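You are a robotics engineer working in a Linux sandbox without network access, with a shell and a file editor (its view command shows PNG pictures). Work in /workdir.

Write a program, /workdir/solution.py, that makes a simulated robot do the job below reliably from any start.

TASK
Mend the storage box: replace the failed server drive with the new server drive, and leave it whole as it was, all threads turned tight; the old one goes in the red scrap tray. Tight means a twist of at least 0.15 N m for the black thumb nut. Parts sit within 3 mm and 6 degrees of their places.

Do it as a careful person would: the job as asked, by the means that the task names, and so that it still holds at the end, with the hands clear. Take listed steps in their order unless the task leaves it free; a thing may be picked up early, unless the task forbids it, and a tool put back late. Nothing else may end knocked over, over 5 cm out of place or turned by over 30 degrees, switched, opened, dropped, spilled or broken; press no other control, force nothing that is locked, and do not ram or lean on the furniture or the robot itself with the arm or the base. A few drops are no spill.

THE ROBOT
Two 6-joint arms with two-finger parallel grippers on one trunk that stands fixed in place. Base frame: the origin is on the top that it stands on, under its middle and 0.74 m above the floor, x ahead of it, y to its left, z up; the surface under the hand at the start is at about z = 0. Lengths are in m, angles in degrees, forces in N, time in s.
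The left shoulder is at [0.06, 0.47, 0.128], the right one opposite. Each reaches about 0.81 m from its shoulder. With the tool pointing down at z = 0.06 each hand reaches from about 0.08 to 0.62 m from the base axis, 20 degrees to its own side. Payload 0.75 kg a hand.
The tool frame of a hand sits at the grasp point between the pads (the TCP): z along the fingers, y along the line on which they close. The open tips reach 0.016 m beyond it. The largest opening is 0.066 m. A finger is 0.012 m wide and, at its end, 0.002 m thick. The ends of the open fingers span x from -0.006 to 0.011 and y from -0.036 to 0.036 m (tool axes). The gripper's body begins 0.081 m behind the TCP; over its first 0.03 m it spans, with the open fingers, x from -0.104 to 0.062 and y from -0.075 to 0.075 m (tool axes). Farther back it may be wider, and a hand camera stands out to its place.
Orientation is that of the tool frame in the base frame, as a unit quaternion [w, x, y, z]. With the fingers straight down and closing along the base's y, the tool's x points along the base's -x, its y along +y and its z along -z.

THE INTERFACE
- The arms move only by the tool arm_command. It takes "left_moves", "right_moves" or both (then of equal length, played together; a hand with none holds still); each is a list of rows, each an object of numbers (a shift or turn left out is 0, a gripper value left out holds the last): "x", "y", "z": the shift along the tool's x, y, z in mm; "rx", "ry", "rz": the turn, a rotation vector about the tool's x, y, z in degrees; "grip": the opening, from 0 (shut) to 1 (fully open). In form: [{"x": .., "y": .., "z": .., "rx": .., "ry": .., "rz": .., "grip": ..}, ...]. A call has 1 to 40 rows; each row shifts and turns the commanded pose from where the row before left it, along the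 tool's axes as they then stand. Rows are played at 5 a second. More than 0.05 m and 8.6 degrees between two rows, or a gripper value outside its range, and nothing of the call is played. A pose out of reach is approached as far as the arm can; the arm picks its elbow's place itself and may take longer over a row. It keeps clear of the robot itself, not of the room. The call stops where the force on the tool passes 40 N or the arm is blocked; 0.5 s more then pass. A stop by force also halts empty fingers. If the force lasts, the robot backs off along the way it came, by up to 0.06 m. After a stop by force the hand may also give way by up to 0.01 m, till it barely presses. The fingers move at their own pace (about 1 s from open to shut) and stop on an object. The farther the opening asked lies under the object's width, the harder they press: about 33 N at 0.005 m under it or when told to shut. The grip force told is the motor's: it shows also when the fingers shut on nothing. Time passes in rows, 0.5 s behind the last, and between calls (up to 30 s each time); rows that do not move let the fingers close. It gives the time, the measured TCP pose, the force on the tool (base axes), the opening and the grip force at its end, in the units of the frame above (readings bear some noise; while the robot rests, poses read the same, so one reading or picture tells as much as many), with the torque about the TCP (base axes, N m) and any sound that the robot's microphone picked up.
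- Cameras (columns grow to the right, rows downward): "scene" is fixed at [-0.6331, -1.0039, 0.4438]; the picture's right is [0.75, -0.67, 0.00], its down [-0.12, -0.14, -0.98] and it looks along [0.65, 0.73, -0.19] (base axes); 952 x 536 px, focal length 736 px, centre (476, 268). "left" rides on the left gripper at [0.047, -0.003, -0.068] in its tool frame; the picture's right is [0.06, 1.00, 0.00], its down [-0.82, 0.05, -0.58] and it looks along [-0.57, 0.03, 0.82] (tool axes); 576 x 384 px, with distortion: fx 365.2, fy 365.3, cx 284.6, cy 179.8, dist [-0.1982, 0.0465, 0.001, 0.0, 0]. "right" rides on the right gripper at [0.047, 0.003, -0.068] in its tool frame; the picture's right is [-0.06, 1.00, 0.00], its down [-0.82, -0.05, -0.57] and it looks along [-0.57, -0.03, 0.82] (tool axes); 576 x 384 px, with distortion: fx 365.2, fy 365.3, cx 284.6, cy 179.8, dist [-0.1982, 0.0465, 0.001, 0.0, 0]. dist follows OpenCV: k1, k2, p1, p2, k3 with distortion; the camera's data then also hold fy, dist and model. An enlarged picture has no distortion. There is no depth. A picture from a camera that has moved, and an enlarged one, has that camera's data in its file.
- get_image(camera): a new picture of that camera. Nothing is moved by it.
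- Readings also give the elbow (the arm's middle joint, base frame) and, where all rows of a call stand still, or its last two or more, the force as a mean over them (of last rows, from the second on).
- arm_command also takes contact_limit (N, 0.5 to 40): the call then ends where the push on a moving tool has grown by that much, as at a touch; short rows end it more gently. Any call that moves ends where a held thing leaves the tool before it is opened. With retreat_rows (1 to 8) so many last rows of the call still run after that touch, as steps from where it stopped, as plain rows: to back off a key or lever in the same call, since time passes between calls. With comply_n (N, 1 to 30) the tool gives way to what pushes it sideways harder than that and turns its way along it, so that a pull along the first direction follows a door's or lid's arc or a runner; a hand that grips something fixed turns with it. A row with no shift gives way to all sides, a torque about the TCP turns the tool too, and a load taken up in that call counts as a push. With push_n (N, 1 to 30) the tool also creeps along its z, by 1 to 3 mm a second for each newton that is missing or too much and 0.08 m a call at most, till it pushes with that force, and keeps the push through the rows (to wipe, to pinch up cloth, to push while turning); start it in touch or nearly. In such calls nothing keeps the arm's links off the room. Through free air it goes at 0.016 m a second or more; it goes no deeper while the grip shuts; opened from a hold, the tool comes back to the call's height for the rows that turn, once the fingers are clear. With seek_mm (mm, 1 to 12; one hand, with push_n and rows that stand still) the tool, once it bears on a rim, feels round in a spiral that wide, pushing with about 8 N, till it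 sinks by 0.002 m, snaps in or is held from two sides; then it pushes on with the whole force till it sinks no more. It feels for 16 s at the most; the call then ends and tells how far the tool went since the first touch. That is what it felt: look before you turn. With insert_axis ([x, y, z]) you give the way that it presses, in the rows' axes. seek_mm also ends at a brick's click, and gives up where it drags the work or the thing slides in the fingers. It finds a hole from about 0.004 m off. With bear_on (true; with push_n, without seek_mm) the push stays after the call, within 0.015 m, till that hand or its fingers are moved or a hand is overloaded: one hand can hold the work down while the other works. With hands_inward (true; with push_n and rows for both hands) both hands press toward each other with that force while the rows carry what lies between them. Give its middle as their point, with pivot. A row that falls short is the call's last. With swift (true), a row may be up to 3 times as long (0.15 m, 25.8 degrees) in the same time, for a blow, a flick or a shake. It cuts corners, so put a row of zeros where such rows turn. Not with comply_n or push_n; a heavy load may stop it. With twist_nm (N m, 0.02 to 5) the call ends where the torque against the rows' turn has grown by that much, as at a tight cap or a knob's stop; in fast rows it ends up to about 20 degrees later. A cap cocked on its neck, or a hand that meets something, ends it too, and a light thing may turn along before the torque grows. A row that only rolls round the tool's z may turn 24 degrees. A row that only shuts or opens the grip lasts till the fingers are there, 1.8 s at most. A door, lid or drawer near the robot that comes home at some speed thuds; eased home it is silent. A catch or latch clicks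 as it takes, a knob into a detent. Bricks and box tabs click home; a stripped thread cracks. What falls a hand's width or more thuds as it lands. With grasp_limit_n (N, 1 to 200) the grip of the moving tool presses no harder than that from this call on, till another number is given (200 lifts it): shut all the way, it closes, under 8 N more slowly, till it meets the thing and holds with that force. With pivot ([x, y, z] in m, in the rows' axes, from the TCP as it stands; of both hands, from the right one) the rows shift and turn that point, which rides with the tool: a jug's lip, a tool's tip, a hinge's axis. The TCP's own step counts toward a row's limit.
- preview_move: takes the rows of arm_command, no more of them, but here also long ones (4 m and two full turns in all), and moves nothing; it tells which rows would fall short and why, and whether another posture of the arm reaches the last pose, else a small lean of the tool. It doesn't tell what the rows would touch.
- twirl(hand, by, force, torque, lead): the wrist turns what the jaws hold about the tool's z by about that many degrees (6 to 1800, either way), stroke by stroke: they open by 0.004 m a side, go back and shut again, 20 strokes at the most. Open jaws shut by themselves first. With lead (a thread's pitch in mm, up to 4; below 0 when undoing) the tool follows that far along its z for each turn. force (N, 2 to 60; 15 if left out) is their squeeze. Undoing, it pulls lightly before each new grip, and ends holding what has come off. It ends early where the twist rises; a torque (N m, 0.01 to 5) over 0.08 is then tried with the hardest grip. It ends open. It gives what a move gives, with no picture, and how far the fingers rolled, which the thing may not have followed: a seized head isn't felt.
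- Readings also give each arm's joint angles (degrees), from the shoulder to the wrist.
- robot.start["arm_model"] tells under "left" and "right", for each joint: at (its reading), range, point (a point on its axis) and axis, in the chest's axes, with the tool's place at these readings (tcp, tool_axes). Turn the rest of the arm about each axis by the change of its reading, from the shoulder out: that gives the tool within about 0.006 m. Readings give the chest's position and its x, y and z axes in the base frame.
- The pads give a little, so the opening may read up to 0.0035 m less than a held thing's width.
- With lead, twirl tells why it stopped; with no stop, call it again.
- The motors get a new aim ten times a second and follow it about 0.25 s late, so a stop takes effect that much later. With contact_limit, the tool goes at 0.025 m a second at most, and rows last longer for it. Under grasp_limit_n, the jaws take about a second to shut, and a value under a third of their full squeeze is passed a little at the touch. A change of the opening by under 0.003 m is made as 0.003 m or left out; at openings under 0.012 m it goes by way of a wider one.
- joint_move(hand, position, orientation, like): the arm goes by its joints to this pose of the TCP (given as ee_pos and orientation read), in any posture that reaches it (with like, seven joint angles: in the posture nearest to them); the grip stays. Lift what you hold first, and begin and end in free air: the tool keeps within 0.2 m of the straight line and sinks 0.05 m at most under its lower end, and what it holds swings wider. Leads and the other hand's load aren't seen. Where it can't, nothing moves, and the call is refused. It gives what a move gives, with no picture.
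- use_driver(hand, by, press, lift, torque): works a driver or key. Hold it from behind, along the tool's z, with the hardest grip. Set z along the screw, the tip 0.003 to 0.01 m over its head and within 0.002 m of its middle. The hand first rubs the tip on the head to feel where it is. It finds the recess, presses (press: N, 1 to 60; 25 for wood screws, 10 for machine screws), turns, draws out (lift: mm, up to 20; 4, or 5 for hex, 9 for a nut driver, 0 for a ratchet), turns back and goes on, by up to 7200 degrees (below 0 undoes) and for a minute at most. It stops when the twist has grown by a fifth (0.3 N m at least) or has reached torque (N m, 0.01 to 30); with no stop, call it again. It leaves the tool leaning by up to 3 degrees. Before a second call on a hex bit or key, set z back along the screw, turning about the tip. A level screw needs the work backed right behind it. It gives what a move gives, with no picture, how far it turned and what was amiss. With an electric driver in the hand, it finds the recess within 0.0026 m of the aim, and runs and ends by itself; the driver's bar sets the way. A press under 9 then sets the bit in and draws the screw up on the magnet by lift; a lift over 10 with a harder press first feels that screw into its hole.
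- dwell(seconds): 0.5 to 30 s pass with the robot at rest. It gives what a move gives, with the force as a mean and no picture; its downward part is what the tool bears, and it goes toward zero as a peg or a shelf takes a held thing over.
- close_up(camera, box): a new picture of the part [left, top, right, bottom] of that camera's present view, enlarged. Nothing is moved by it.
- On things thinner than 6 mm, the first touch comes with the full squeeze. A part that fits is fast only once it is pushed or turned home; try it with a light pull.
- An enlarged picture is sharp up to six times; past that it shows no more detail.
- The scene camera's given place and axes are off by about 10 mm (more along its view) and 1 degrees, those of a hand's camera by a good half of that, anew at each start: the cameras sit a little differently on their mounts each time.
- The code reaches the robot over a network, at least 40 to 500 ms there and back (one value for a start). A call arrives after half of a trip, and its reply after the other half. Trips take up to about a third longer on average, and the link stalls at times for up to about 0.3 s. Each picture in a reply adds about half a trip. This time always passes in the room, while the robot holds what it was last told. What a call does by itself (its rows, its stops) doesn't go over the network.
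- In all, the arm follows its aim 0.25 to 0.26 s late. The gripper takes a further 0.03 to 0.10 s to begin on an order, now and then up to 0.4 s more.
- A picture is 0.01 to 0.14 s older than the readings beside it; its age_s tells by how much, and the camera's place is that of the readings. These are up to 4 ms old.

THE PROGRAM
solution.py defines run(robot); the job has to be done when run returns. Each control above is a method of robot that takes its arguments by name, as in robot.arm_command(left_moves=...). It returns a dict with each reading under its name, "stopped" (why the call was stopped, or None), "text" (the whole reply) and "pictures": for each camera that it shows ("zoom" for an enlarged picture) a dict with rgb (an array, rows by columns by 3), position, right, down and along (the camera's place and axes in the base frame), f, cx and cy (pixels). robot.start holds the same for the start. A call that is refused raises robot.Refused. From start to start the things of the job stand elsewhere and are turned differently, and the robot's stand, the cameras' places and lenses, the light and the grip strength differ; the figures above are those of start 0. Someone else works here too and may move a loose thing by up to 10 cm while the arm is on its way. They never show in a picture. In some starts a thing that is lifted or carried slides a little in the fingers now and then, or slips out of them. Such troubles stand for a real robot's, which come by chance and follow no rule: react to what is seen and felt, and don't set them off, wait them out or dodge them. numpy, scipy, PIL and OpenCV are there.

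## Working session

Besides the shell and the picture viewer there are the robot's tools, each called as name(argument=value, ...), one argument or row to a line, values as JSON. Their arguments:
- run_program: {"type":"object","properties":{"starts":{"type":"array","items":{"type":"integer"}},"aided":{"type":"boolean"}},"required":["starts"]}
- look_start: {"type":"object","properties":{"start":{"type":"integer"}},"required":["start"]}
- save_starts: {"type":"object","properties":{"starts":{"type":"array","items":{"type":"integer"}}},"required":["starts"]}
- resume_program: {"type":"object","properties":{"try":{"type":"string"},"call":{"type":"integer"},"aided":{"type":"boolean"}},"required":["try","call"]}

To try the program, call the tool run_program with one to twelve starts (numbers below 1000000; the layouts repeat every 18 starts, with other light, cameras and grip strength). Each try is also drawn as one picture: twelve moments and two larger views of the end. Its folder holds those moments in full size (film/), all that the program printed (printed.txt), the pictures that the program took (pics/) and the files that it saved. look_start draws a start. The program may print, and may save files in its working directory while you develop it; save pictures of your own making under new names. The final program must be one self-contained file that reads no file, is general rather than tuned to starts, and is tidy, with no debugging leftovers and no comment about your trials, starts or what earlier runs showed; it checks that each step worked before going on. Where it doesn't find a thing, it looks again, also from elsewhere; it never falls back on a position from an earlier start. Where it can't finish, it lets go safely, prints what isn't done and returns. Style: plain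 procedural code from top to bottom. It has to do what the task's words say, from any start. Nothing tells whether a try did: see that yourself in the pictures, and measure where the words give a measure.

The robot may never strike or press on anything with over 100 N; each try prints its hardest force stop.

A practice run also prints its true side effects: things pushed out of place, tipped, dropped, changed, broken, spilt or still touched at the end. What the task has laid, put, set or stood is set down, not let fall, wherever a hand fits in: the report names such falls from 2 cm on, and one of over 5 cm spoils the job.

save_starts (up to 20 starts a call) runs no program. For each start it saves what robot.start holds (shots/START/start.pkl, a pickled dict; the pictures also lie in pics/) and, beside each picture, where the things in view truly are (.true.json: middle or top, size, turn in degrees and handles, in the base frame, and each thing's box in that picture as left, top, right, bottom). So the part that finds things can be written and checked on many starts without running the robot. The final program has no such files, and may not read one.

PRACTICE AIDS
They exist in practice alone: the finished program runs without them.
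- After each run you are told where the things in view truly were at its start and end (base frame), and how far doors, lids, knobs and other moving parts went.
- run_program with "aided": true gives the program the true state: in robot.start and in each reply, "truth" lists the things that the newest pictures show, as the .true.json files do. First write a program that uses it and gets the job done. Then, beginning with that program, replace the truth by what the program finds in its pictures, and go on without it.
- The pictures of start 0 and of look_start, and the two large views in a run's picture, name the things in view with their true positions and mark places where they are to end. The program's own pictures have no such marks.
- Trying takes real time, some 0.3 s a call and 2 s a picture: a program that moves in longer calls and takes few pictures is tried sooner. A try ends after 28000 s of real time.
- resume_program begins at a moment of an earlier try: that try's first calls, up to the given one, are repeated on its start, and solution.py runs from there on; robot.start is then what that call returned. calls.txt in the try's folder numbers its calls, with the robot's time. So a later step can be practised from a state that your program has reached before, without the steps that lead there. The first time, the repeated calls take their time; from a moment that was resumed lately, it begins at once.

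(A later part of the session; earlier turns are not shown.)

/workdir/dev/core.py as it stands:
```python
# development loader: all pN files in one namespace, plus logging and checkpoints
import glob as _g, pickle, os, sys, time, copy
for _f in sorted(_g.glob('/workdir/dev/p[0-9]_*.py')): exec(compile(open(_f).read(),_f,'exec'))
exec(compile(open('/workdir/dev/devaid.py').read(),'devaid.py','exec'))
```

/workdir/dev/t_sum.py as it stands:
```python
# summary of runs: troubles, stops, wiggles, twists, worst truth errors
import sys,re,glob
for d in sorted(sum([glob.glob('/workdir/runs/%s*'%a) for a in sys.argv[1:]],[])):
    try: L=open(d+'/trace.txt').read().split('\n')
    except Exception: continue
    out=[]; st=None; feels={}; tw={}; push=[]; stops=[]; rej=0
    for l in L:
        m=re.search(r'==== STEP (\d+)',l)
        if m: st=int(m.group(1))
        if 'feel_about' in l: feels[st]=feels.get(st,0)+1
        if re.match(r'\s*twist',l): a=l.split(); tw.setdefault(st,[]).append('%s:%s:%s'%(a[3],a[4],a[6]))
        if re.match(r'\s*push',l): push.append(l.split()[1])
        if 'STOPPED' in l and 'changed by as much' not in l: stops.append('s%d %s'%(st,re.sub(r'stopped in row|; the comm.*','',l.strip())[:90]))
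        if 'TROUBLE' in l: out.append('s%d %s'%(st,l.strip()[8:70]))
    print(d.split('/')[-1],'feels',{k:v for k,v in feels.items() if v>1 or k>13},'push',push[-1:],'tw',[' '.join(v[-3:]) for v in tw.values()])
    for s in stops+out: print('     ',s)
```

View /workdir/pics/a.png

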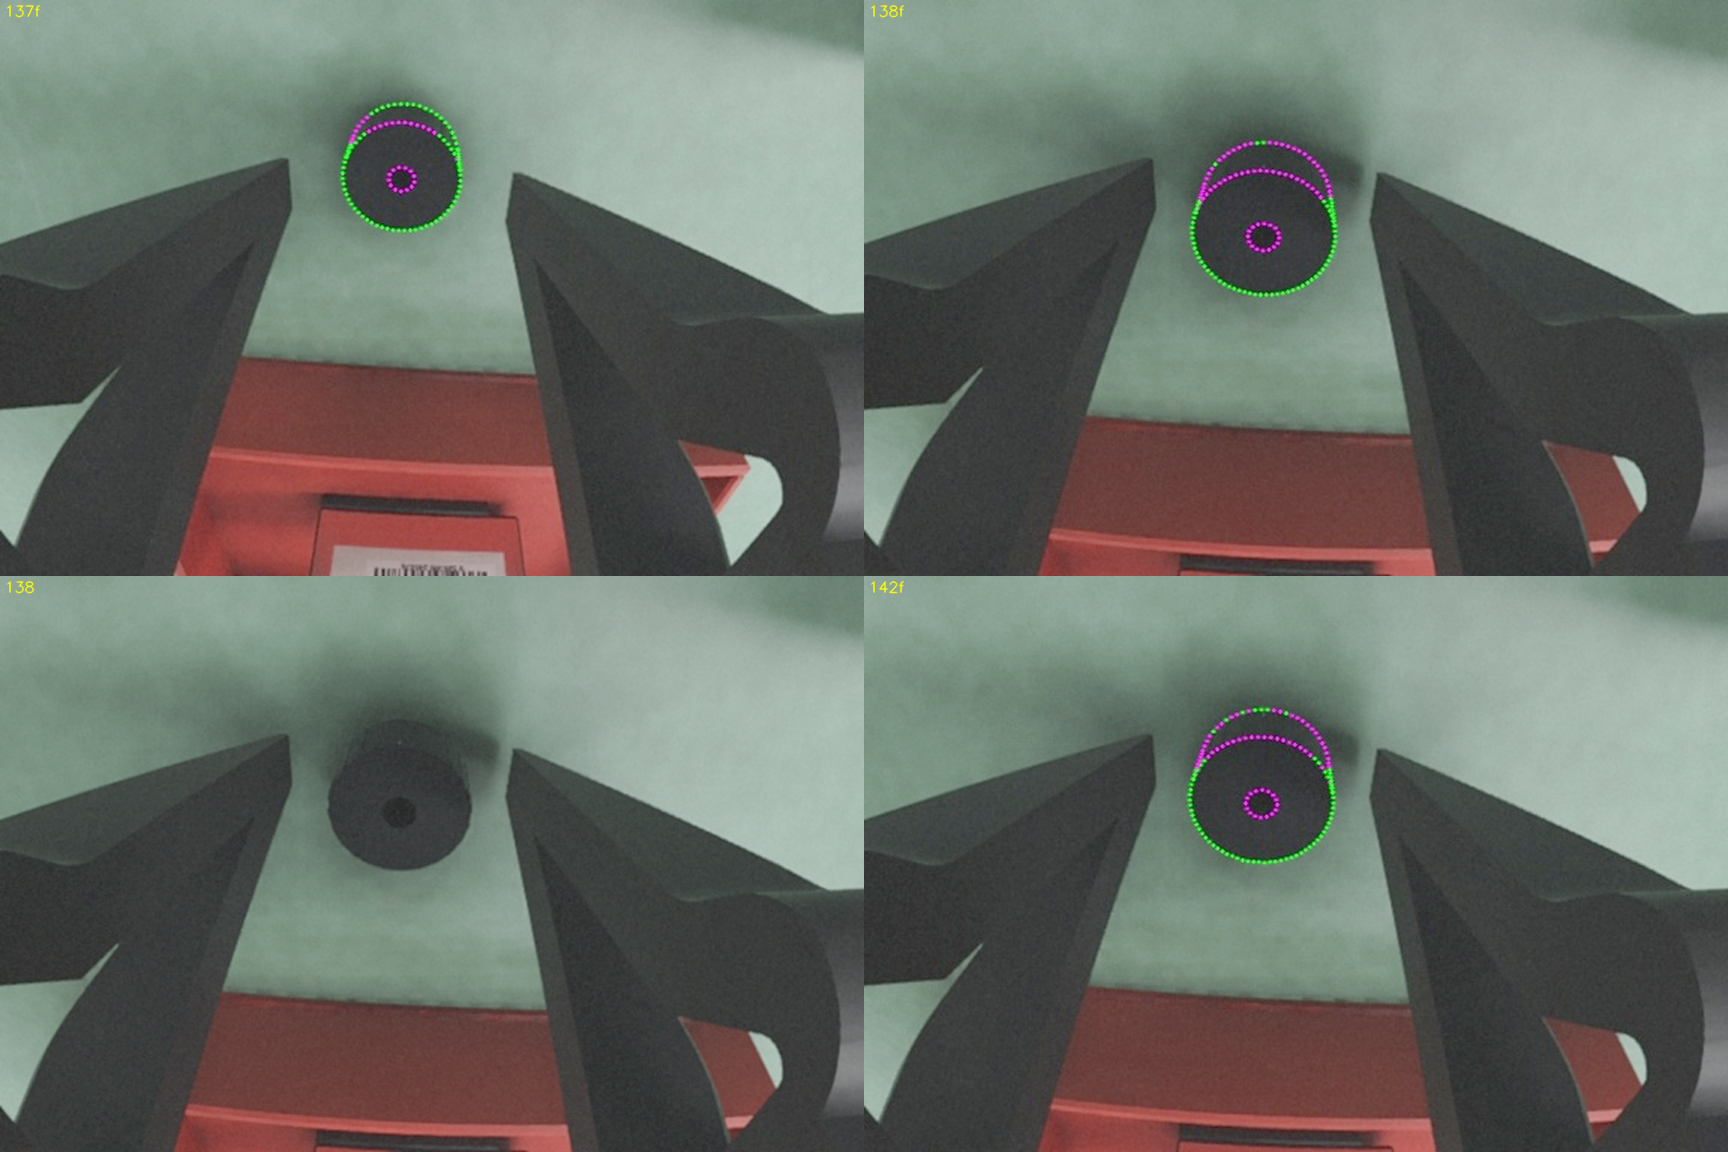

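```bash
cd /workdir; n=$(grep -n "STEP 9" runs/037_start20/trace.txt | head -1 | cut -d: -f1); sed -n "$((n)),$((n+105))p" runs/037_start20/trace.txt | cut -c1-220
```

```text
 ==== STEP 9 scrapping the failed drive #315 t683
 > locate tray #315
  = travel right (260 -460 320 y-177 t0) -> None [-0.6 -1.7 -0.2] F[ 0.2  0.2 -1.1] w65.9 #316
  = travel left (197 105 161 y-140 t5) -> None [ 2.9  1.3 -5.3] F[-0.5 -0.1  0.1] w65.9 #317
  pic 69 l tray 0.92 n181 [-0.3 -0.4 -0.5  0.1  0.1 -0.2] 
 > fetch old drive . #318
  = choose_grasp old drive (224 -128 16 y-58 t0) -> right (0 0 96 y-90 t20) (209 127 4 y0 t0)  #318
  > locate old drive right #318
   = travel left (260 460 320 y177 t0) -> None [-0.   1.3 -2.4] F[-0.6 -0.3 -0.2] w65.9 #319
   = travel right (306 -194 236 y-40 t25) -> None [ 1.6 -2.  -5. ] F[-0.6 -1.1 -1.3] w65.9 #320
   pic 70 r chassis 0.82 n792 [ 0.7  1.1  0.8 -0.3 -0.3  0.5] 
  = choose_grasp old drive (225 -127 16 y-57 t0) -> right (0 0 96 y-90 t20) (209 127 4 y0 t0)  #321
  > pick right old drive (0 0 96 y-90 t20) #321
   > reach_for right old drive (0 0 96 y-90 t20) #321
     = line right (225 -126 162 y-147 t20) -> None [0.3 1.8 1.1] F[-0.3  1.5  0.9] w23.7 #323
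    = travel right (225 -126 162 y-147 t20) -> None [0.3 1.8 1.1] F[-0.3  1.5  0.9] w23.7 #323
    pic 71 r chassis 0.90 n724 [ 0.2 -1.5 -0.6 -0.2 -0.1 -0.5] 
    pic 71 r old drive 0.94 n134 [-0.   0.3  0.  -0.  -0.  -0.1] 
    = line right (224 -127 134 y-147 t20) -> None [-0.8 -1.  -0.9] F[ 0.5  1.4 -0.2] w23.7 #325
    = settle right . -> 0.9924 [-0.8 -1.  -0.9 -0.2  0.3  0. ] #325
    pic 72 r chassis 0.83 n632 [-0.2 -0.5 -0.1 -0.   0.1  0. ] 
    pic 72 r old drive 0.95 n222 [-0.   0.4 -0.2 -0.  -0.  -0. ] 
    = line right (224 -127 112 y-147 t20) -> None [-0.2  1.3 -0.2] F[-0.2  1.1 -0.5] w23.7 #327
    = settle right . -> 0.7162 [ 0.2 -0.7 -0.3 -0.4  0.2 -0. ] #329
    pic 73 r chassis 0.73 n445 [-0.1  0.3 -0.6  0.1 -0.1 -0.2] 
    pic 73 r old drive 0.93 n251 [ 0.  -0.3  0.1  0.   0.   0.1] 
   = close_on right old drive -> None F[0.4 0.9 1.9] w14.6 #331
   = line right (225 -126 127 y-147 t20) -> None [ -2.9  -7.2 -14.8] F[  0.7   1.4 -17. ] w14.6 #332
   = line right (225 -126 132 y-147 t20) -> None [ -3.8  -8.9 -18.6] F[ -0.2   0.4 -20. ] w14.6 #333
   = line right (225 -126 137 y-147 t20) -> None [ -5.1  -9.6 -22.5] F[ -1.3  -0.6 -21.7] w14.6 #334
   = line right (225 -126 112 y-147 t20) -> None [ -2.4 -11.    0.1] F[ -6.9 -15.7   9.2] w14.6 #335
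   > let_go right old drive chassis #335
    = line right (224 -132 157 y-148 t19) -> None [-1.5 -5.6 -1.7] F[ 1.   2.1 -0.1] w24.5 #337
 TROUBLE the old drive doesn't come free
 TRUTH trouble chassis[ 5 13 -1] hood[3 2 0] bridge[3 2 0] bar[4 2 0] tray[ 1  2 -1] old drive[3 2 0] new drive[4 2 0] left nut[ 3  1 -1] right nut[4 3 0]
 > free_hands #338
   = line right (222 -138 206 y-148 t18) -> None [ 0.  -2.3 -2.2] F[-0.7  0.1 -1.6] w32.5 #340
  = travel right (260 -460 320 y-177 t0) -> None [-2.1 -2.1  1. ] F[-0.9 -0.1 -0.7] w65.9 #341
 ==== STEP 9 scrapping the failed drive #341 t749
 > locate tray #341
  = travel left (292 190 161 y40 t5) -> None [ 3.6  2.7 -3. ] F[0.  1.  0.3] w65.9 #342
  pic 74 l tray 0.83 n157 [ 0.9 -0.8 -0.4 -0.1  0.1 -0. ] 
 > fetch old drive . #343
  = choose_grasp old drive (221 -141 16 y-58 t2) -> right (0 0 96 y-90 t20) (209 126 4 y0 t0)  #343
  > locate old drive right #343
   = travel left (260 460 320 y177 t0) -> None [-2.6  0.1 -2.1] F[-1.1 -0.2 -1.5] w65.9 #344
   = travel right (223 -186 270 y-80 t5) -> None [ 1.5 -1.2 -2.7] F[0.6 1.1 1.9] w65.9 #345
   pic 75 r chassis 0.71 n598 [ 8.1 -8.3 -0.1 -0.  -0.3 -1.2] REJECTED
   = travel right (328 -157 235 y-20 t25) -> None [ 0.9  1.4 -1.4] F[-3.2 -1.5 -2.1] w65.9 #347
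   pic 76 r chassis 0.68 n583 [ 8.5 -8.1 -0.8  0.2  0.1 -1.4] REJECTED
   > identify chassis . 0 #348
    pic 75 r chassis 0.71 n598 [ 3.4 -4.5 -0.3 -0.  -0.7  1.3] 
    pic 76 r chassis 0.68 n583 [ 0.9  0.6 -0.7  0.3  0.2 -0.2] REJECTED
  = choose_grasp old drive (217 -151 16 y-60 t2) -> right (0 0 96 y-90 t20) (209 126 4 y0 t0)  #348
  > pick right old drive (0 0 96 y-90 t20) #348
   > reach_for right old drive (0 0 96 y-90 t20) #348
     = line right (218 -148 162 y-149 t19) -> None [ 0.7 -0.7  2. ] F[ 0.  -1.  -0.8] w24.3 #350
    = travel right (218 -148 162 y-149 t19) -> None [ 0.7 -0.7  2. ] F[ 0.  -1.  -0.8] w24.3 #350
    pic 77 r chassis 0.74 n597 [ 1.  -0.3 -0.4 -0.2  0.2  0.1] 
    pic 77 r old drive 0.87 n167 [-8.2 -0.4  0.2  0.2 -2.2  0.9] 
    = line right (214 -142 134 y-147 t19) -> None [ 1.  -0.3  0.1] F[0.7 0.8 1.2] w24.3 #352
    = settle right . -> 0.9791 [ 1.  -0.3  0.1 -0.  -0.1 -0.2] #352
    pic 78 r chassis 0.55 n375 [-0.  -0.2  0.3  0.   0.2  0.1] REJECTED
    pic 78 r old drive 0.91 n232 [-0.1  7.2  0.8  0.4  0.2  0.1] 
    = line right (220 -139 113 y-147 t19) -> None [-0.3  1.4  0.1] F[-0.5  1.4  0.3] w24.3 #354
    = settle right . -> 0.877 [-0.9 -0.6 -0.2 -0.5 -0.1 -0.3] #356
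    pic 79 r chassis 0.44 n260 [-5.6 -2.9 -0.7  0.1  0.3  0.1] REJECTED
    pic 79 r old drive 0.88 n234 [ 0.   1.4 -0.7  0.5  0.5 -0.1] 
   = close_on right old drive -> None F[ 0.3  2.  -0.7] w14.7 #358
   = line right (218 -139 127 y-147 t19) -> None [ -3.3  -5.9 -14.5] F[  1.    0.8 -16.4] w15.0 #359
   = line right (218 -139 132 y-147 t19) -> None [ -3.7  -6.2 -17. ] F[ -0.3   1.6 -19.2] w14.7 #360
   = line right (218 -139 137 y-147 t19) -> None [ -4.4  -6.3 -18.3] F[  1.3   2.2 -15.6] w14.6 #361
   = line right (218 -139 112 y-147 t19) -> None [ -1.9 -11.2   1.1] F[ -8.2 -15.5  12.7] w15.0 #362
   > let_go right old drive chassis #362
    = line right (219 -144 159 y-148 t19) -> None [-2.6 -5.9  0.1] F[-0.7  0.4  0. ] w24.2 #364
 TROUBLE the old drive doesn't come free
 TRUTH trouble chassis[ 9 17 -1] at [0.207, -0.137, 0.079] hood[3 2 0] bridge[3 2 0] bar[4 2 0] tray[ 1  1 -1] old drive[ 3 -1  1] new drive[4 2 0] left nut[ 3  1 -1] right nut[4 3 0]
 > free_hands #365
   = line right (217 -149 186 y-148 t18) -> None [-1.1 -3.4 -1.7] F[-0.6 -0.8 -1.2] w32.2 #367
  = travel right (260 -460 320 y-177 t0) -> None [-0.5 -1.8  0.9] F[0.8 2.5 1.6] w65.9 #368
 ==== STEP 9 scrapping the failed drive #368 t817
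 > locate tray #368
  = travel left (292 189 161 y40 t5) -> None [ 1.8  4.4 -3.9] F[-1.5  1.  -0.3] w65.9 #369
  pic 80 l tray 0.84 n161 [ 0.   0.  -0.2 -0.2  0.1 -0. ] 
 > fetch old drive . #370
  = choose_grasp old drive (219 -158 18 y-60 t5) -> right (0 0 96 y-90 t20) (209 126 4 y0 t0)  #370
  > locate old drive right #370
   = travel left (260 460 320 y177 t0) -> None [-0.3 -2.5 -0.3] F[-1.2  0.9 -1.5] w65.9 #371
   = travel right (306 -202 236 y-40 t25) -> None [-0.1  0.5 -4.3] F[0.9 0.9 1.1] w65.9 #372
   pic 81 r chassis 0.58 n521 [ -4.2 -11.5  -0.2   0.   -0.2  -1.1] REJECTED
   = travel right (190 -240 236 y-100 t25) -> None [ 0.6 -2.9  1.5] F[0.7 1.2 1.6] w65.9 #374
   pic 82 r chassis 0.47 n411 [ -4.8 -10.6   0.3  -0.   -0.3  -1.8] REJECTED
   > identify chassis . 0 #375
    pic 81 r chassis 0.67 n599 [ 5.2 -6.8 -0.9  0.3  0.1  4.3] REJECTED
    pic 82 r chassis 0.70 n601 [ 6.  -6.1 -0.1  0.3 -0.1  4.5] 
    pic 82 r chassis 0.27 n218 [-1.3  2.6  0.  -0.  -0.3 -5.2] REJECTED
    pic 81 r chassis 0.47 n432 [ -7.8   2.8  -1.   -1.4  -0.  -24.3] REJECTED
    pic 81 r chassis 0.17 n138 [ 2.5  0.1  0.5 -0.3  0.   0.3] REJECTED
    pic 82 r chassis 0.22 n188 [ -1.6 -10.   -0.1   0.1  -0.2   7.3] REJECTED
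  = choose_grasp old drive (212 -171 18 y-61 t5) -> right (0 0 96 y-90 t20) (209 126 4 y0 t0)  #375
  > pick right old drive (0 0 96 y-90 t20) #375
   > reach_for right old drive (0 0 96 y-90 t20) #375
     = line right (213 -163 163 y-149 t18) -> None [0.8 2.2 2.1] F[ 1.3  2.3 -0.1] w24.2 #377
    = travel right (213 -163 163 y-149 t18) -> None [0.8 2.2 2.1] F[ 1.3  2.3 -0.1] w24.2 #377
    pic 83 r chassis 0.75 n598 [-0.1 -1.   0.1 -0.2 -0.   0.1] 
    pic 83 r old drive 0.45 n65 [ 4.4  1.2 -0.8 -0.2  1.4  0.7] REJECTED
```

```bash
cd /workdir; for d in runs/03[367]_start*; do echo -n "$d: "; awk '/close_on .* old drive/{c=4;next} c>0{printf "%s | ", $0; c--}' $d/trace.txt 2>/dev/null | sed 's/ \+/ /g; s/= line [a-z]* ([^)]*) -> //g; s/w1[0-9.]* //g' | cut -c1-260; echo; grep -h "push" $d/trace.txt 2>/dev/null | tail -1 | cut -c1-120; done
```

```text
runs/033_start0:  [357 arm_command] heard: pop | None [ 0.6 0.3 -3.4] F[ 0.4 1. -1.9] #357 | None [ 0.7 -1.1 -3. ] F[-0.2 -4.1 -0.4] #358 | pic 77 l old drive 0.91 n242 [-0. 0.1 -0.4 0.5 0. 0.1] | 

 push 12 [ 0.8  0.4 -0.2  0.  -0.1 -0.1] [0.7, 2.0, 8.5]  snap
runs/033_start1:  [376 arm_command] heard: pop | None [-0.4 -2. -4.6] F[2.5 4.5 0.1] #376 | None [-0. 0.8 0.7] F[2. 5.4 0.8] #377 | pic 76 r old drive 0.86 n250 [ 0.2 0.5 -0.3 -0.5 0.1 -0.1] | None [ 0.6 2.8 -6.8] F[ 0.6 -1.4 -2.9] #407 | None [-0.4 0.4 -2.4] F[-0.7 -0.6 -2.7]

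 push 30 [-0.3 -0.  -0.1 -0.1  0.3 -0.1] [1.9, 0.1, 24.4]  snap
runs/033_start3: 
runs/033_start4:  [386 arm_command] heard: pop | None [-0.5 0.3 -2.9] F[ 1.8 -0.8 -2.6] #386 | None [-0.2 -0.1 -1.1] F[ 3.2 -6.2 1.1] #387 | pic 77 l old drive 0.96 n281 [ 0. -0.2 0.1 0.6 -0. -0.1] | 

 push 18 [-0.1  1.  -0.   0.2  0.1  0.1] [0.4, -0.5, 13.9]  snap
runs/033_start5:  [344 arm_command] heard: pop | None [ 0.1 1.1 -4.8] F[ 1.2 2.6 -2.2] #344 | None [ 0. -0.3 -1.3] F[ 0.5 1. -2.4] #345 | pic 74 r old drive 0.91 n243 [ 0. -0.4 -0.2 0.4 0. 0. ] | None [-0.8 2.1 -5.2] F[ 0.9 -1.1 -4. ] #370 | None [-0.4 -0.4 -4.4] F[ 4.7 -9.5 -

 push 18 [-0.2  0.4 -0.1  0.1  0.3 -0.2] [-0.3, 2.7, 13.5]  snap
runs/033_start7:  [362 arm_command] heard: pop | None [ 0.2 4.3 -6.6] F[-0.4 2.9 -4.4] #362 | None [-0.7 0.2 0.6] F[-1.5 8.1 -6.5] #363 | pic 75 l old drive 0.92 n228 [ 0.1 0.2 -0.7 -0.1 -0.1 0.3] | 

runs/036_start10:  [352 arm_command] heard: pop | None [-0.9 1.7 -5.5] F[-1.3 0.4 -4.7] #352 | None [ 0.2 -1.5 -3.8] F[ 1.4 -8. 0.8] #353 | pic 75 l old drive 0.95 n171 [ 0.1 0.2 -0.2 0.5 -0. -0.2] | 

 push 30 [-1.2  0.3 -0.2  0.1  0.4 -0. ] [2.3, 5.1, 24.6]  snap
runs/036_start3:  [329 arm_command] heard: pop | None [ 0.2 0.1 -1.6] F[ 0.5 0. -2.8] #329 | None [ 0.1 0.2 -1. ] F[ 0.9 -1.6 -1.1] #330 | pic 76 l old drive 0.95 n271 [-0. 0.2 -0.3 0.7 -0. 0. ] | 

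 push 30 [ 0.2  0.3 -0.5  0.1 -0.1 -0.3] [-0.8, -1.7, 24.9]  snap
runs/036_start6:  [351 arm_command] heard: pop | None [ 0. 0.3 -3.1] F[ 1.7 -3.6 -2.5] #351 | None [ 0.2 -0.7 -1. ] F[ 1.5 -8.9 0.6] #352 | pic 75 l old drive 0.92 n255 [-0. -0.4 -0.1 0.4 -0. 0.1] | 

 push 18 [ 0.3  1.3 -0.2  0.2  0.1 -0. ] [0.3, 1.1, 13.0]  snap
runs/036_start7:  [350 arm_command] heard: pop | None [-0. 4.3 -6.1] F[-0.8 4.1 -4.3] #350 | None [-1.5 -1.5 0.2] F[ 0. 0.2 -2. ] #351 | pic 75 l old drive 0.93 n229 [ 0. 0.4 -0.6 0.1 -0.1 0.4] | 

 push 12 [-0.8  1.4 -0.4  0.2  0.2 -0.2] [0.9, 3.3, 8.5]  snap
runs/036_start8:  [345 arm_command] heard: pop | None [-0.1 -0.4 -4.3] F[ 2.2 2.5 -1.4] #345 | None [-1.3 -1.5 -1.9] F[-1.5 -1.6 -4.3] #346 | pic 74 r old drive 0.93 n293 [ 0.1 0. -0.5 1.2 0.3 -0.1] | None [-0.5 1.3 -2.8] F[-0.1 0.4 -1.9] #375 | None [ 0.5 0.4 -5.2] F[ 1. -9.7

 push 18 [-0.3  0.2 -0.4 -0.1  0.1 -0. ] [-0.2, -0.7, 12.8]  snap
runs/036_start9:  [345 arm_command] head pan, tilt: [-5.9, 54.9] | heard: pop | None [-0.6 0.1 -2.8] F[ 0.1 0.7 -2.4] #345 | [346 arm_command] head pan, tilt: [-5.9, 54.9] | None [-1.1 0.6 -0. ] F[0.8 3.2 0.3] #346 | [376 arm_command] head pan, tilt: [-5.9, 54.9] | None [ 0. -

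 push 12 [ 0.5  0.1 -0.3  0.  -0.2 -0.2] [0.4, -2.1, 9.9]  snap
runs/037_start11:  [327 arm_command] heard: pop | None [-2.4 -7.7 -9.9] F[-2. -2.5 -6.4] #327 | None [-1.9 -6.2 -5.4] F[-1.7 -4.3 -2.3] #328 | None [-1.1 -1.2 -1.4] F[-0.2 0.1 -1.7] #329 | 

 push 30 [ 0.7 -0.6 -0.3 -0.1 -0.1 -0.3] [1.7, 1.9, 26.1]  snap
runs/037_start12:  [342 arm_command] heard: pop | None [-0. 0.1 -2.9] F[ 0.1 1. -3.5] #342 | None [-0.8 -0.1 0.2] F[-0.2 1. -1.1] #343 | pic 74 r old drive 0.92 n256 [-0. 0. -0.4 0.6 0.1 -0. ] | None [-0.9 2. -5.9] F[-2. 1.6 -3.7] #368 | None [-0.3 2.4 -8.5] F[ 2. -4.3 -1.8] #3

 push 24 [0.3 0.4 0.1 0.1 0.1 0.1] [0.4, 0.3, 21.1]  snap
runs/037_start13:  [345 arm_command] heard: pop | None [-2.7 2.6 -7.3] F[-2.2 5. -3.5] #345 | None [ 0.8 -0.9 -3. ] F[ 0.9 -4.1 -0.8] #346 | pic 75 l old drive 0.92 n207 [-0. -0.2 -0.5 1. 0. -0.4] | 

 push 18 [ 1.6  0.4 -1.8  0.1 -0.3 -0.2] [0.7, -0.1, 14.0]  snap
runs/037_start14:  [353 arm_command] heard: pop | None [-0.4 -1.1 -4. ] F[ 0.3 -0.1 -1.9] #353 | None [-1.5 -0.7 -2.3] F[-3.1 -4.7 -4.3] #354 | pic 74 r old drive 0.91 n318 [ 0.1 0.2 -0.6 1. 0.7 -0.1] | None [-0.2 -0.2 -2.4] F[ 1.7 -2. -1.2] #384 | None [-0.2 0.1 -2.8] F[-0.1 -

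runs/037_start15:  [353 arm_command] heard: pop | None [-1.9 1.7 -5. ] F[-0.8 0.9 -1.9] #353 | None [-1.2 -1.1 -4.9] F[ 1.4 -8.8 0.8] #354 | pic 76 l old drive 0.94 n204 [-0.2 -0.2 -0.5 1.3 -0.2 -0.3] | 

 push 12 [ 0.1  0.2  0.3  0.1 -0.1  0.2] [0.9, -0.5, 9.5]  snap
runs/037_start16:  [333 arm_command] heard: pop | None [-0.2 -0.3 -2.3] F[-0.2 2.6 -2.5] #333 | None [-1. -0.6 -2.7] F[ 0.9 0.1 -2.2] #334 | pic 75 r old drive 0.90 n248 [ 0.1 0.2 -0.2 0.3 0.2 0. ] | 

 push 35 [-0.4  0.9 -0.2  0.   0.5 -0.1] [2.5, 3.0, 29.8]  snap
runs/037_start17:  [333 arm_command] heard: pop | None [-3. 3.8 -6.6] F[-1.7 3.1 -4.1] #333 | None [-1. -1.6 -4.9] F[ 1.3 -10.3 1.3] #334 | pic 74 l old drive 0.95 n183 [ 0. -0.1 -0.5 0.4 0. -0.5] | 

 push 18 [-1.  -0.5  0.8 -0.1  0.2 -0. ] [-0.7, 0.0, 14.5]  snap
runs/037_start20:  None [ -2.9 -7.2 -14.8] F[ 0.7 1.4 -17. ] #332 | None [ -3.8 -8.9 -18.6] F[ -0.2 0.4 -20. ] #333 | None [ -5.1 -9.6 -22.5] F[ -1.3 -0.6 -21.7] #334 | None [ -2.4 -11. 0.1] F[ -6.9 -15.7 9.2] #335 | None [ -3.3 -5.9 -14.5] F[ 1. 0.8 -16.4] #359 | None [ -3.7 -

runs/037_start6:  [338 arm_command] heard: pop | None [-0.2 -1. -2.9] F[ 0.3 -2.8 0. ] #338 | None [-0. -2.2 -1.1] F[ 0.1 0.2 -2.5] #339 | pic 74 l old drive 0.93 n266 [-0.1 0.7 -0.1 -0.1 0. 0. ] | 

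 push 18 [ 1.2  1.4 -0.6  0.2 -0.3 -0.2] [1.1, 0.7, 13.7]  snap
runs/037_start9:  [361 arm_command] head pan, tilt: [-5.9, 54.9] | heard: pop | None [-0.1 1. -1. ] F[ 0.7 2.8 -0.2] #361 | None [-1.4 -0.1 -1.4] F[ 1.2 1.1 -0.5] #362 | pic 78 r old drive 0.95 n335 [ 0. 0.1 -0.5 0.7 0.1 -0. ] | None [-0.4 1.6 -3.8] F[ 0.5 1.8 -3.3] #393 | Non

 push 12 [ 0.6 -0.4  0.1 -0.1 -0.2 -0.2] [0.0, 1.7, 7.2]  snap
```

```bash
cd /workdir; for s in 9 6; do n=$(grep -n "TROUBLE the fingers" runs/037_start$s/trace.txt | head -1 | cut -d: -f1); sed -n "$((n-42)),$((n+36))p" runs/037_start$s/trace.txt | grep -v "pic \|travel\|choose\|  > " | cut -c1-170; echo ======; done; python3 dev/t_sum.py 037 | grep -v "^     "
```

```text
 = settle left . -> 2.397 [ 0.8 -1.9 -0.7 -0.3 -0.1  0.1] #652
 = close_on left left nut -> None F[ 1.9 -5.   0.9] w21.2 #653
 twist left nut 3 100 0.10 0.00 w 0.0212
 twist left nut 3 200 0.13 0.04 w 0.0212
 twist left nut 3 300 0.11 0.00 w 0.0212
 = settle left . -> 0.8454 [-0.2  0.   0.8  0.1  0.1  0.5] #661
 = close_on left left nut -> None F[ 1.4 -0.9 -0.1] w21.6 #662
 twist left nut 4 100 0.13 0.03 w 0.0216
 twist left nut 4 200 0.09 -0.01 w 0.0214
 twist left nut 4 300 0.12 0.01 w 0.0214
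 = settle left . -> 0.792 [-0.6 -0.1 -0.5  0.2 -0.1  1.4] #670
 = close_on left left nut -> None F[1.  4.5 0.4] w22.0 #671
 twist left nut 5 30 0.10 -0.00 w 0.0218
 twist left nut 5 60 0.12 0.01 w 0.0214
 twist left nut 5 90 0.11 0.00 w 0.0214
 twist left nut 5 120 0.11 0.00 w 0.0214
 twist left nut 5 150 0.10 0.00 w 0.0214
 twist left nut 5 180 0.10 0.00 w 0.0214
 twist left nut 5 210 0.11 0.01 w 0.0214
 twist left nut 5 240 0.07 -0.03 w 0.0214
 twist left nut 5 270 0.11 0.00 w 0.0214
 twist left nut 5 300 0.05 -0.06 w 0.0214
 = settle left . -> 0.8003 [-0.1 -0.  -0.8  0.2 -0.1 -1.3] #683
 = close_on left left nut -> None F[ 4.3 -3.7 -0.1] w22.3 #684
 twist left nut 6 30 0.14 0.03 w 0.0223
 twist left nut 6 60 0.09 -0.02 w 0.0223
 twist left nut 6 90 0.14 0.04 w 0.0223
 twist left nut 6 120 0.14 0.04 w 0.0223
 twist left nut 6 150 0.13 0.03 w 0.0221
 twist left nut 6 180 0.10 -0.00 w 0.0221
 twist left nut 6 210 0.09 -0.01 w 0.0221
 twist left nut 6 240 0.10 -0.00 w 0.0221
 twist left nut 6 270 0.13 0.03 w 0.0220
 twist left nut 6 300 0.12 0.02 w 0.0220
 = settle left . -> 0.8935 [-0.  -0.4 -0.9  0.1 -0.2 -1.3] #696
 = close_on left left nut -> None F[ 3.5 -2.4 -1.1] w22.0 #697
 twist left nut 7 30 0.11 0.01 w 0.0216
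 twist left nut 7 60 0.20 0.10 w 0.0212
 twist left nut 7 70 0.19 0.08 w 0.0212
 twist left nut 7 80 0.17 0.07 w 0.0212
 twist left nut 7 90 0.24 0.14 w 0.0205
 twist left nut 7 100 0.09 -0.01 w 0.0191
 TROUBLE the fingers have come off the left nut
 TRUTH trouble chassis[-9 -2  0] hood[-9 -3 -1] bridge[-9 -2  0] tray[-3  1 -1] old drive[-2  1  0] left nut[-12  -1   1] right nut[-2 -2  0]
 > free_hands #705
   = line left (241 30 226 y152 t1) -> None [-1.2 -2.6  1. ] F[-0.4  1.8 -1.5] w25.6 #707
 ==== STEP 14 tightening the left nut #708 t1441
 > locate left nut left #708
 > reach_for left left nut (0 0 19 y12 t0) #710
  = line left (249 28 193 y-97 t0) -> None [-1.8 -0.9  1.1] F[ 0.2  0.3 -0.4] w39.6 #713
  = settle left . -> 0.6853 [ 0.1  0.4  1.4  0.2 -0.4  0.1] #716
  = line left (249 28 171 y-97 t0) -> None [ 0.6 -1.  -1.9] F[ 1.  -3.2  1.4] w39.6 #718
  = settle left . -> 0.4118 [ 0.2 -0.4 -0.3  0.2  0.2  0.1] #722
 = settle left . -> 0.7999 [ 0.6 -0.4  0.   0.3  0.1 -0.2] #725
 = close_on left left nut -> None F[ 0.  -2.   0.1] w21.6 #726
 twist left nut 0 30 0.27 0.17 w 0.0216
 twist left nut 0 40 0.30 0.20 w 0.0216
 twist left nut 0 50 0.37 0.26 w 0.0214
 = line left (250 28 211 y-147 t0) -> None [-1.7  1.3 -1.7] F[-1.7  3.9 -2.9] w39.4 #731
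 > confirm_seat left nut . #731
 TRUTH step chassis[-3  0  0] hood[-3  0 -1] tray[-3  0 -1] old drive[-2  1  0] left nut[-3  0  1] right nut[-2 -2  0]
 CHECKPOINT call 733
 ==== STEP 15 tightening the right nut #733 t1479
 > start_nut right nut #733
======
 twist left nut 2 100 0.10 0.02 w 0.0215
 twist left nut 2 200 0.07 -0.01 w 0.0215
 twist left nut 2 300 0.08 0.00 w 0.0215
 = settle left . -> 0.9474 [-0.7  0.8 -0.2  0.2 -0.1  0.2] #555
 = close_on left left nut -> None F[ 0.6 -1.9 -0.2] w22.7 #556
 twist left nut 3 100 0.07 -0.01 w 0.0227
 twist left nut 3 200 0.11 0.03 w 0.0227
 twist left nut 3 300 0.10 0.02 w 0.0227
 = settle left . -> 0.9496 [-0.2 -0.1  0.9 -0.1 -0.3 -0.1] #562
 = close_on left left nut -> None F[0.3 2.3 0.7] w22.4 #563
 twist left nut 4 100 0.09 0.01 w 0.0224
 twist left nut 4 200 0.09 0.01 w 0.0222
 twist left nut 4 300 0.06 -0.02 w 0.0222
 = settle left . -> 0.5204 [ 0.  -0.   0.4 -0.3  0.3  0.7] #571
 = close_on left left nut -> None F[-0.5  0.6 -0.1] w21.5 #572
 twist left nut 5 30 0.09 0.01 w 0.0215
 twist left nut 5 60 0.06 -0.02 w 0.0215
 twist left nut 5 90 0.06 -0.02 w 0.0215
 twist left nut 5 120 0.09 0.01 w 0.0215
 twist left nut 5 150 0.08 0.00 w 0.0215
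 twist left nut 5 180 0.12 0.04 w 0.0213
 twist left nut 5 210 0.03 -0.05 w 0.0213
 twist left nut 5 240 0.07 -0.01 w 0.0213
 twist left nut 5 270 0.08 0.00 w 0.0213
 twist left nut 5 300 0.10 0.02 w 0.0213
 = settle left . -> 0.6851 [ 0.4 -0.3  0.7 -0.3 -0.1  0.4] #585
 = close_on left left nut -> None F[-0.9  2.5  0.1] w22.7 #586
 twist left nut 6 30 0.09 0.01 w 0.0227
 twist left nut 6 60 0.11 0.03 w 0.0227
 twist left nut 6 90 0.11 0.03 w 0.0227
 twist left nut 6 120 0.10 0.02 w 0.0227
 twist left nut 6 150 0.08 -0.00 w 0.0227
 twist left nut 6 180 0.09 0.01 w 0.0227
 twist left nut 6 210 0.16 0.08 w 0.0227
 twist left nut 6 220 0.23 0.15 w 0.0227
 twist left nut 6 230 0.20 0.12 w 0.0227
 twist left nut 6 240 0.08 -0.00 w 0.0216
 twist left nut 6 250 0.20 0.12 w 0.0212
 twist left nut 6 260 0.20 0.12 w 0.0213
 twist left nut 6 270 0.25 0.17 w 0.0211
 twist left nut 6 280 0.18 0.09 w 0.0194
 twist left nut 6 290 0.28 0.20 w 0.0186
 TROUBLE the fingers have come off the left nut
 TRUTH trouble chassis[5 0 0] hood[4 0 0] bridge[ 5 -1  1] tray[-1  0 -1] old drive[1 0 0] left nut[ 2 -1  1] right nut[3 0 0]
 > free_hands #603
   = line left (128 71 226 y-49 t2) -> None [-2.   3.4 -0.8] F[ 0.1 -0.8  0.2] w25.7 #605
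 ==== STEP 14 tightening the left nut #607 t1332
 > locate left nut left #607
 > reach_for left left nut (0 0 20 y-36 t0) #609
  = line left (123 79 193 y-111 t0) -> None [-1.1 -1.2  1. ] F[-0.7 -3.   2.1] w39.6 #612
  = settle left . -> 0.7226 [-0.6  0.7  0.9  0.1  0.   0. ] #613
  = line left (122 80 171 y-111 t0) -> None [-0.1  0.  -2.1] F[ 0.4 -0.4 -0.3] w39.6 #615
  = settle left . -> 0.3502 [-0.   0.   0.4 -0.1  0.   0. ] #617
 = settle left . -> 0.5314 [-0.3  0.4  0.5 -0.1 -0.   0.2] #620
 = close_on left left nut -> None F[ 0.9 -0.9  0.1] w21.8 #621
 twist left nut 0 30 0.35 0.27 w 0.0227
 twist left nut 0 40 0.11 0.03 w 0.0217
 = settle left . -> 0.8649 [-0.2  0.7  0.4  0.   0.3  0.5] #627
 = close_on left left nut -> None F[ 1.  -2.3 -0.6] w22.4 #628
 twist left nut 1 30 0.42 0.34 w 0.0216
 = line left (124 80 211 y-140 t0) -> None [-0.   0.2  1. ] F[ 0.6 -1.2  0.6] w39.6 #631
 > confirm_seat left nut . #631
 TRUTH step chassis[3 3 0] hood[ 3  3 -1] tray[-1  0 -1] old drive[1 0 0] left nut[2 2 1] right nut[3 0 0]
 CHECKPOINT call 633
 ==== STEP 15 tightening the right nut #633 t1376
======
037_start11 feels {} push ['30'] tw []
037_start12 feels {} push ['24'] tw []
037_start13 feels {11: 2, 13: 2} push ['18'] tw ['6:260:0.14 6:270:0.21 6:280:0.27', '5:300:0.22 6:30:0.25 6:40:0.29']
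037_start14 feels {} push [] tw []
037_start15 feels {} push ['12'] tw []
037_start16 feels {} push ['35'] tw ['6:240:0.12 6:250:0.20 6:260:0.29']
037_start17 feels {} push ['18'] tw ['6:260:0.17 6:270:0.24 6:280:0.29']
037_start20 feels {} push [] tw []
037_start6 feels {} push ['18'] tw ['0:30:0.27 0:40:0.03 1:30:0.34', '5:280:0.21 5:290:0.19 5:300:0.29']
037_start9 feels {14: 1} push ['12'] tw ['0:30:0.17 0:40:0.20 0:50:0.26']
```

```bash
cd /workdir; sed -n 545,625p runs/037_start17/trace.txt | cut -c1-190; cat dev/t_slides.py; python3 dev/t_slides.py 036 037 2>&1 | tail -40
```

```text
   = travel right (260 -460 320 y-177 t0) -> None [-0.5 -2.2 -4. ] F[-0.4 -0.1 -1.2] w66.0 #423
   = travel left (406 151 175 y-20 t15) -> None [-1.6 -1.1 -4.9] F[-1.9  0.3 -0.5] w66.0 #424
   pic 102 l bridge 0.70 n223 [ 0.2  0.4  0.6  0.1 -0.  -0.1] REJECTED
   = travel left (320 148 160 y180 t5) -> None [ 2.9  3.3 -1.1] F[ 0.5  0.  -0.8] w66.0 #426
   pic 103 l bridge 0.82 n226 [ 0.3 -0.3  0.5 -0.1  0.   0.1] 
  = choose_grasp bridge (390 153 0 y90 t0) -> left (0 0 20 y180 t10) (192 -43 130 y-111 t0)  #427
  > pick left bridge (0 0 20 y180 t10) #427
   > reach_for left bridge (0 0 20 y180 t10) #427
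     = line left (390 153 70 y-90 t10) -> None [ 1.7 -0.9 -0.5] F[ 0.7 -0.3 -0.1] w66.0 #429
    = travel left (390 153 70 y-90 t10) -> None [ 1.7 -0.9 -0.5] F[ 0.7 -0.3 -0.1] w66.0 #429
    pic 104 l bridge 0.15 n28 [ 0.4 -2.7  0.3 -0.1  0.   0.4] REJECTED
 TROUBLE the bridge isn't where it was
 TRUTH trouble chassis[ 3 -1 -1] hood[0 2 0] bridge[-4 63  0] at [0.394, 0.09, 0.009] bar[3 0 0] tray[-2 -2 -1] old drive[-2 -2  0] new drive[ 3 -1  0] left nut[0 0 0] right nut[ -38 -400   
 > free_hands #431
   = line left (392 152 146 y-89 t10) -> None [-0.7 -0.2 -0.6] F[-1.6  2.  -0.3] w66.0 #432
  = travel left (260 460 320 y177 t0) -> None [-2.3  2.1 -1. ] F[-1.6 -0.1 -1.3] w66.0 #433
 ==== STEP 12 putting on the fan bridge #433 t1112
 > fetch bridge . #433
  = choose_grasp bridge (390 153 0 y90 t0) -> left (0 0 20 y180 t10) (192 -43 130 y-111 t0)  #433
  > locate bridge left #433
   = travel left (406 151 175 y-20 t15) -> None [ 3.5  2.2 -4.4] F[-1.4  1.3 -0.7] w66.0 #434
   pic 105 l bridge 0.29 n96 [-9.3 -3.6  0.5  0.   0.1 -2.1] REJECTED
   = travel left (320 148 160 y180 t5) -> None [-0.6  1.6 -1.3] F[-1.4  3.  -1.6] w66.0 #436
   pic 106 l bridge 0.46 n117 [-9.2 -3.1 -0.2 -0.   0.1  0.4] REJECTED
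   > identify bridge . 0 #437
    pic 105 l bridge 0.72 n213 [ 1.   0.9  0.8  0.1  0.3 -1.9] 
    pic 106 l bridge 0.91 n207 [ 0.  -0.4  0.4 -0.1  0.1 -0. ] 
  = choose_grasp bridge (393 92 0 y90 t0) -> left (0 0 20 y180 t10) (192 -43 130 y-111 t0)  #437
  > pick left bridge (0 0 20 y180 t10) #437
   > reach_for left bridge (0 0 20 y180 t10) #437
     = line left (393 92 70 y-90 t10) -> None [ 0.3 -0.7 -1.5] F[-0.1  1.1 -1.6] w66.0 #439
    = travel left (393 92 70 y-90 t10) -> None [ 0.3 -0.7 -1.5] F[-0.1  1.1 -1.6] w66.0 #439
    pic 107 l bridge 0.88 n168 [-0.7 -0.4  0.3 -0.1 -0.  -0. ] 
    = line left (393 91 42 y-90 t10) -> None [-0.2  0.   1.5] F[-1.6  2.2  0.2] w66.0 #441
    = settle left . -> 0.7343 [-0.2  0.   1.5 -0.1  0.1  0.2] #441
    pic 108 l bridge 0.86 n207 [-0.3 -0.   0.5 -0.  -0.1  0. ] 
    = line left (393 91 20 y-90 t10) -> None [1.  0.5 3.2] F[-4.2  7.3  0.8] w66.0 #443
    = settle left . -> 0.5235 [ 0.3 -0.2  0.4 -0.4 -0.1 -0.2] #444
    pic 109 l bridge 0.85 n234 [ 0.4  0.7  0.5  0.  -0.3  0. ] 
   = close_on left bridge -> None F[ 1.  -1.2  0.9] w49.2 #446
   = line left (394 90 35 y-90 t9) -> None [-0.6  0.3 -5.2] F[ 1.4 -2.8 -2.5] w49.2 #447
    [448 STOPPED] stopped in row 9 (left hand): the held thing left the tool; the commanded pose is now the measured one
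    [448 arm_command] stopped in row 9 (left hand): the held thing left the tool; the commanded pose is now the measured one
 TROUBLE the bridge has slipped out of the fingers
 TRUTH trouble chassis[ 3 -1 -1] hood[0 2 0] bridge[ 3  0 37] at [0.389, 0.092, 0.009] bar[3 0 0] tray[-2 -2 -1] old drive[-2 -2  0] new drive[ 3 -1  0] left nut[0 0 0] right nut[ -38 -400  
 > free_hands #449
   = line left (394 90 146 y-90 t10) -> None [-0.9 -0.5 -4. ] F[ 1.1 -1.7  0. ] w8.0 #451
  = travel left (260 460 320 y177 t0) -> None [-3.2  3.1  0.6] F[-0.7 -0.5 -1.4] w65.8 #452
 ==== STEP 12 putting on the fan bridge #452 t1168
 > fetch bridge . #452
  = choose_grasp bridge (392 92 37 y90 t1) -> left (0 0 20 y180 t10) (192 -43 130 y-111 t0)  #452
  > locate bridge left #452
   = travel left (408 90 211 y-20 t15) -> None [ 1.5 -0.5 -4.9] F[ 1.8 -0.9  0.8] w65.8 #453
   pic 110 l bridge 0.75 n219 [ -1.1   3.3 -36.3   0.3   0.5   0.1] 
  = choose_grasp bridge (388 91 1 y90 t1) -> left (0 0 20 y180 t10) (192 -43 130 y-111 t0)  #454
  > pick left bridge (0 0 20 y180 t10) #454
   > reach_for left bridge (0 0 20 y180 t10) #454
     = line left (389 91 70 y-90 t10) -> None [-1.   1.5 -1.9] F[ 1.1  0.1 -0.6] w65.8 #457
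    = travel left (389 91 70 y-90 t10) -> None [-1.   1.5 -1.9] F[ 1.1  0.1 -0.6] w65.8 #457
    pic 111 l bridge 0.87 n165 [ 1.7  0.3 -0.6 -0.5  0.1  0.2] 
    = line left (388 92 42 y-90 t10) -> None [0.9 0.5 0.3] F[ 1.2 -0.8  0.6] w65.8 #459
    = settle left . -> 0.9 [ 0.9  0.5  0.3  0.2 -0.  -0.2] #459
    pic 112 l bridge 0.86 n207 [ 0.9  0.5  0.2 -0.1 -0.2 -0. ] 
    = line left (388 93 20 y-90 t10) -> None [0.1 0.7 0. ] F[ 1.   0.2 -0.3] w65.8 #461
    = settle left . -> 0.6779 [0.1 0.7 0.  0.1 0.2 0.1] #461
    pic 113 l bridge 0.85 n228 [-0.2  0.1 -0.1 -0.  -0.1 -0. ] 
   = close_on left bridge -> None F[0.2 0.4 0.1] w49.2 #463
   = line left (389 93 35 y-89 t10) -> None [-2.3  2.6 -7.3] F[-0.2 -1.1 -2.1] w49.2 #464
   = line left (389 93 60 y-89 t10) -> None [-2.6  2.2 -7.2] F[ 0.4 -1.4 -1.2] w49.2 #465
    pic 114 l bridge 0.84 n198 [-0.1 -0.7  0.  -0.1 -0.1 -0. ] 
    pic 114 l bridge 0.84 n198 [-0.1 -0.7  0.  -0.2 -0.1 -0. ] 
   = check_hold bridge . -> None off seat [-198.3  132.   -95.1   -1.3   -1.  -158.5] #466
  = line left (386 95 206 y-89 t11) -> None [-0.9  1.4  3. ] F[-6.9  8.9 -5.1] w49.2 #467
  = line left (192 -43 189 y69 t10) -> None [-1.2 -1.7 -0.4] F[ 1.7 -3.2 -0.4] w49.2 #469
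 = travel left (192 -43 189 y69 t10) -> None [-1.2 -1.7 -0.4] F[ 1.7 -3.2 -0.4] w49.2 #469
 > watch left bridge #469
  = travel right (227 -275 261 y-80 t40) -> None [ 0.6 -1.  -1.5] F[-0.3  0.8  1.5] w66.0 #470
  pic 115 l bridge 0.87 n203 [-0.1  0.  -4.7  0.   0.5  0.2] 
  pic 116 r bridge 0.82 n85 [ 2.1 -0.9 -3.4 -0.  -0.1  0.1] 
  pic 115 l bridge 0.87 n202 [-0.   0.  -4.7 -0.   0.5  0.2] 
  pic 116 r bridge 0.84 n88 [ 1.7 -0.8 -2.7 -0.  -0.1  0.1] 
# in-hand pose of held parts (tool z depth and x) over the pictures of a run
import sys,glob; sys.path.insert(0,'/workdir/dev')
from core import *
for run in sys.argv[1:]:
    last={}; out=[]
    for f in sorted(glob.glob('/workdir/runs/%s/pic*.pkl'%run)):
        try: p,st,tr=pickle.load(open(f,'rb'))
        except Exception: continue
        S.clear(); S.update(st)
        held={n:pt['owner'] for n,pt in S['parts'].items() if pt['owner'] in SIDE}
        for n in list(last):
            if n not in held:
                seq=last.pop(n); T0=seq[0][1]
                d=np.array([offset(T0,T,np.array([0,0,GRIP[n]['height']])) for _,T in seq])
                if np.abs(d[:,:3]).max()>1.6 or np.abs(d[:,3:]).max()>4: out.append('%s pics %d-%d: '%(n,seq[0][0],seq[-1][0])+' '.join(str(np.round(x).astype(int)) for x,y in zip(d[1:],d) if np.abs(x-y).max()>1.2))
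                else: out.append('.')
        for n,h in held.items(): last.setdefault(n,[]).append((p['n'],inv(where(h))@where(n)))
    print(run,''.join(o if o=='.' else '\n   '+o[:260]+' ' for o in out))
036 
037 
```

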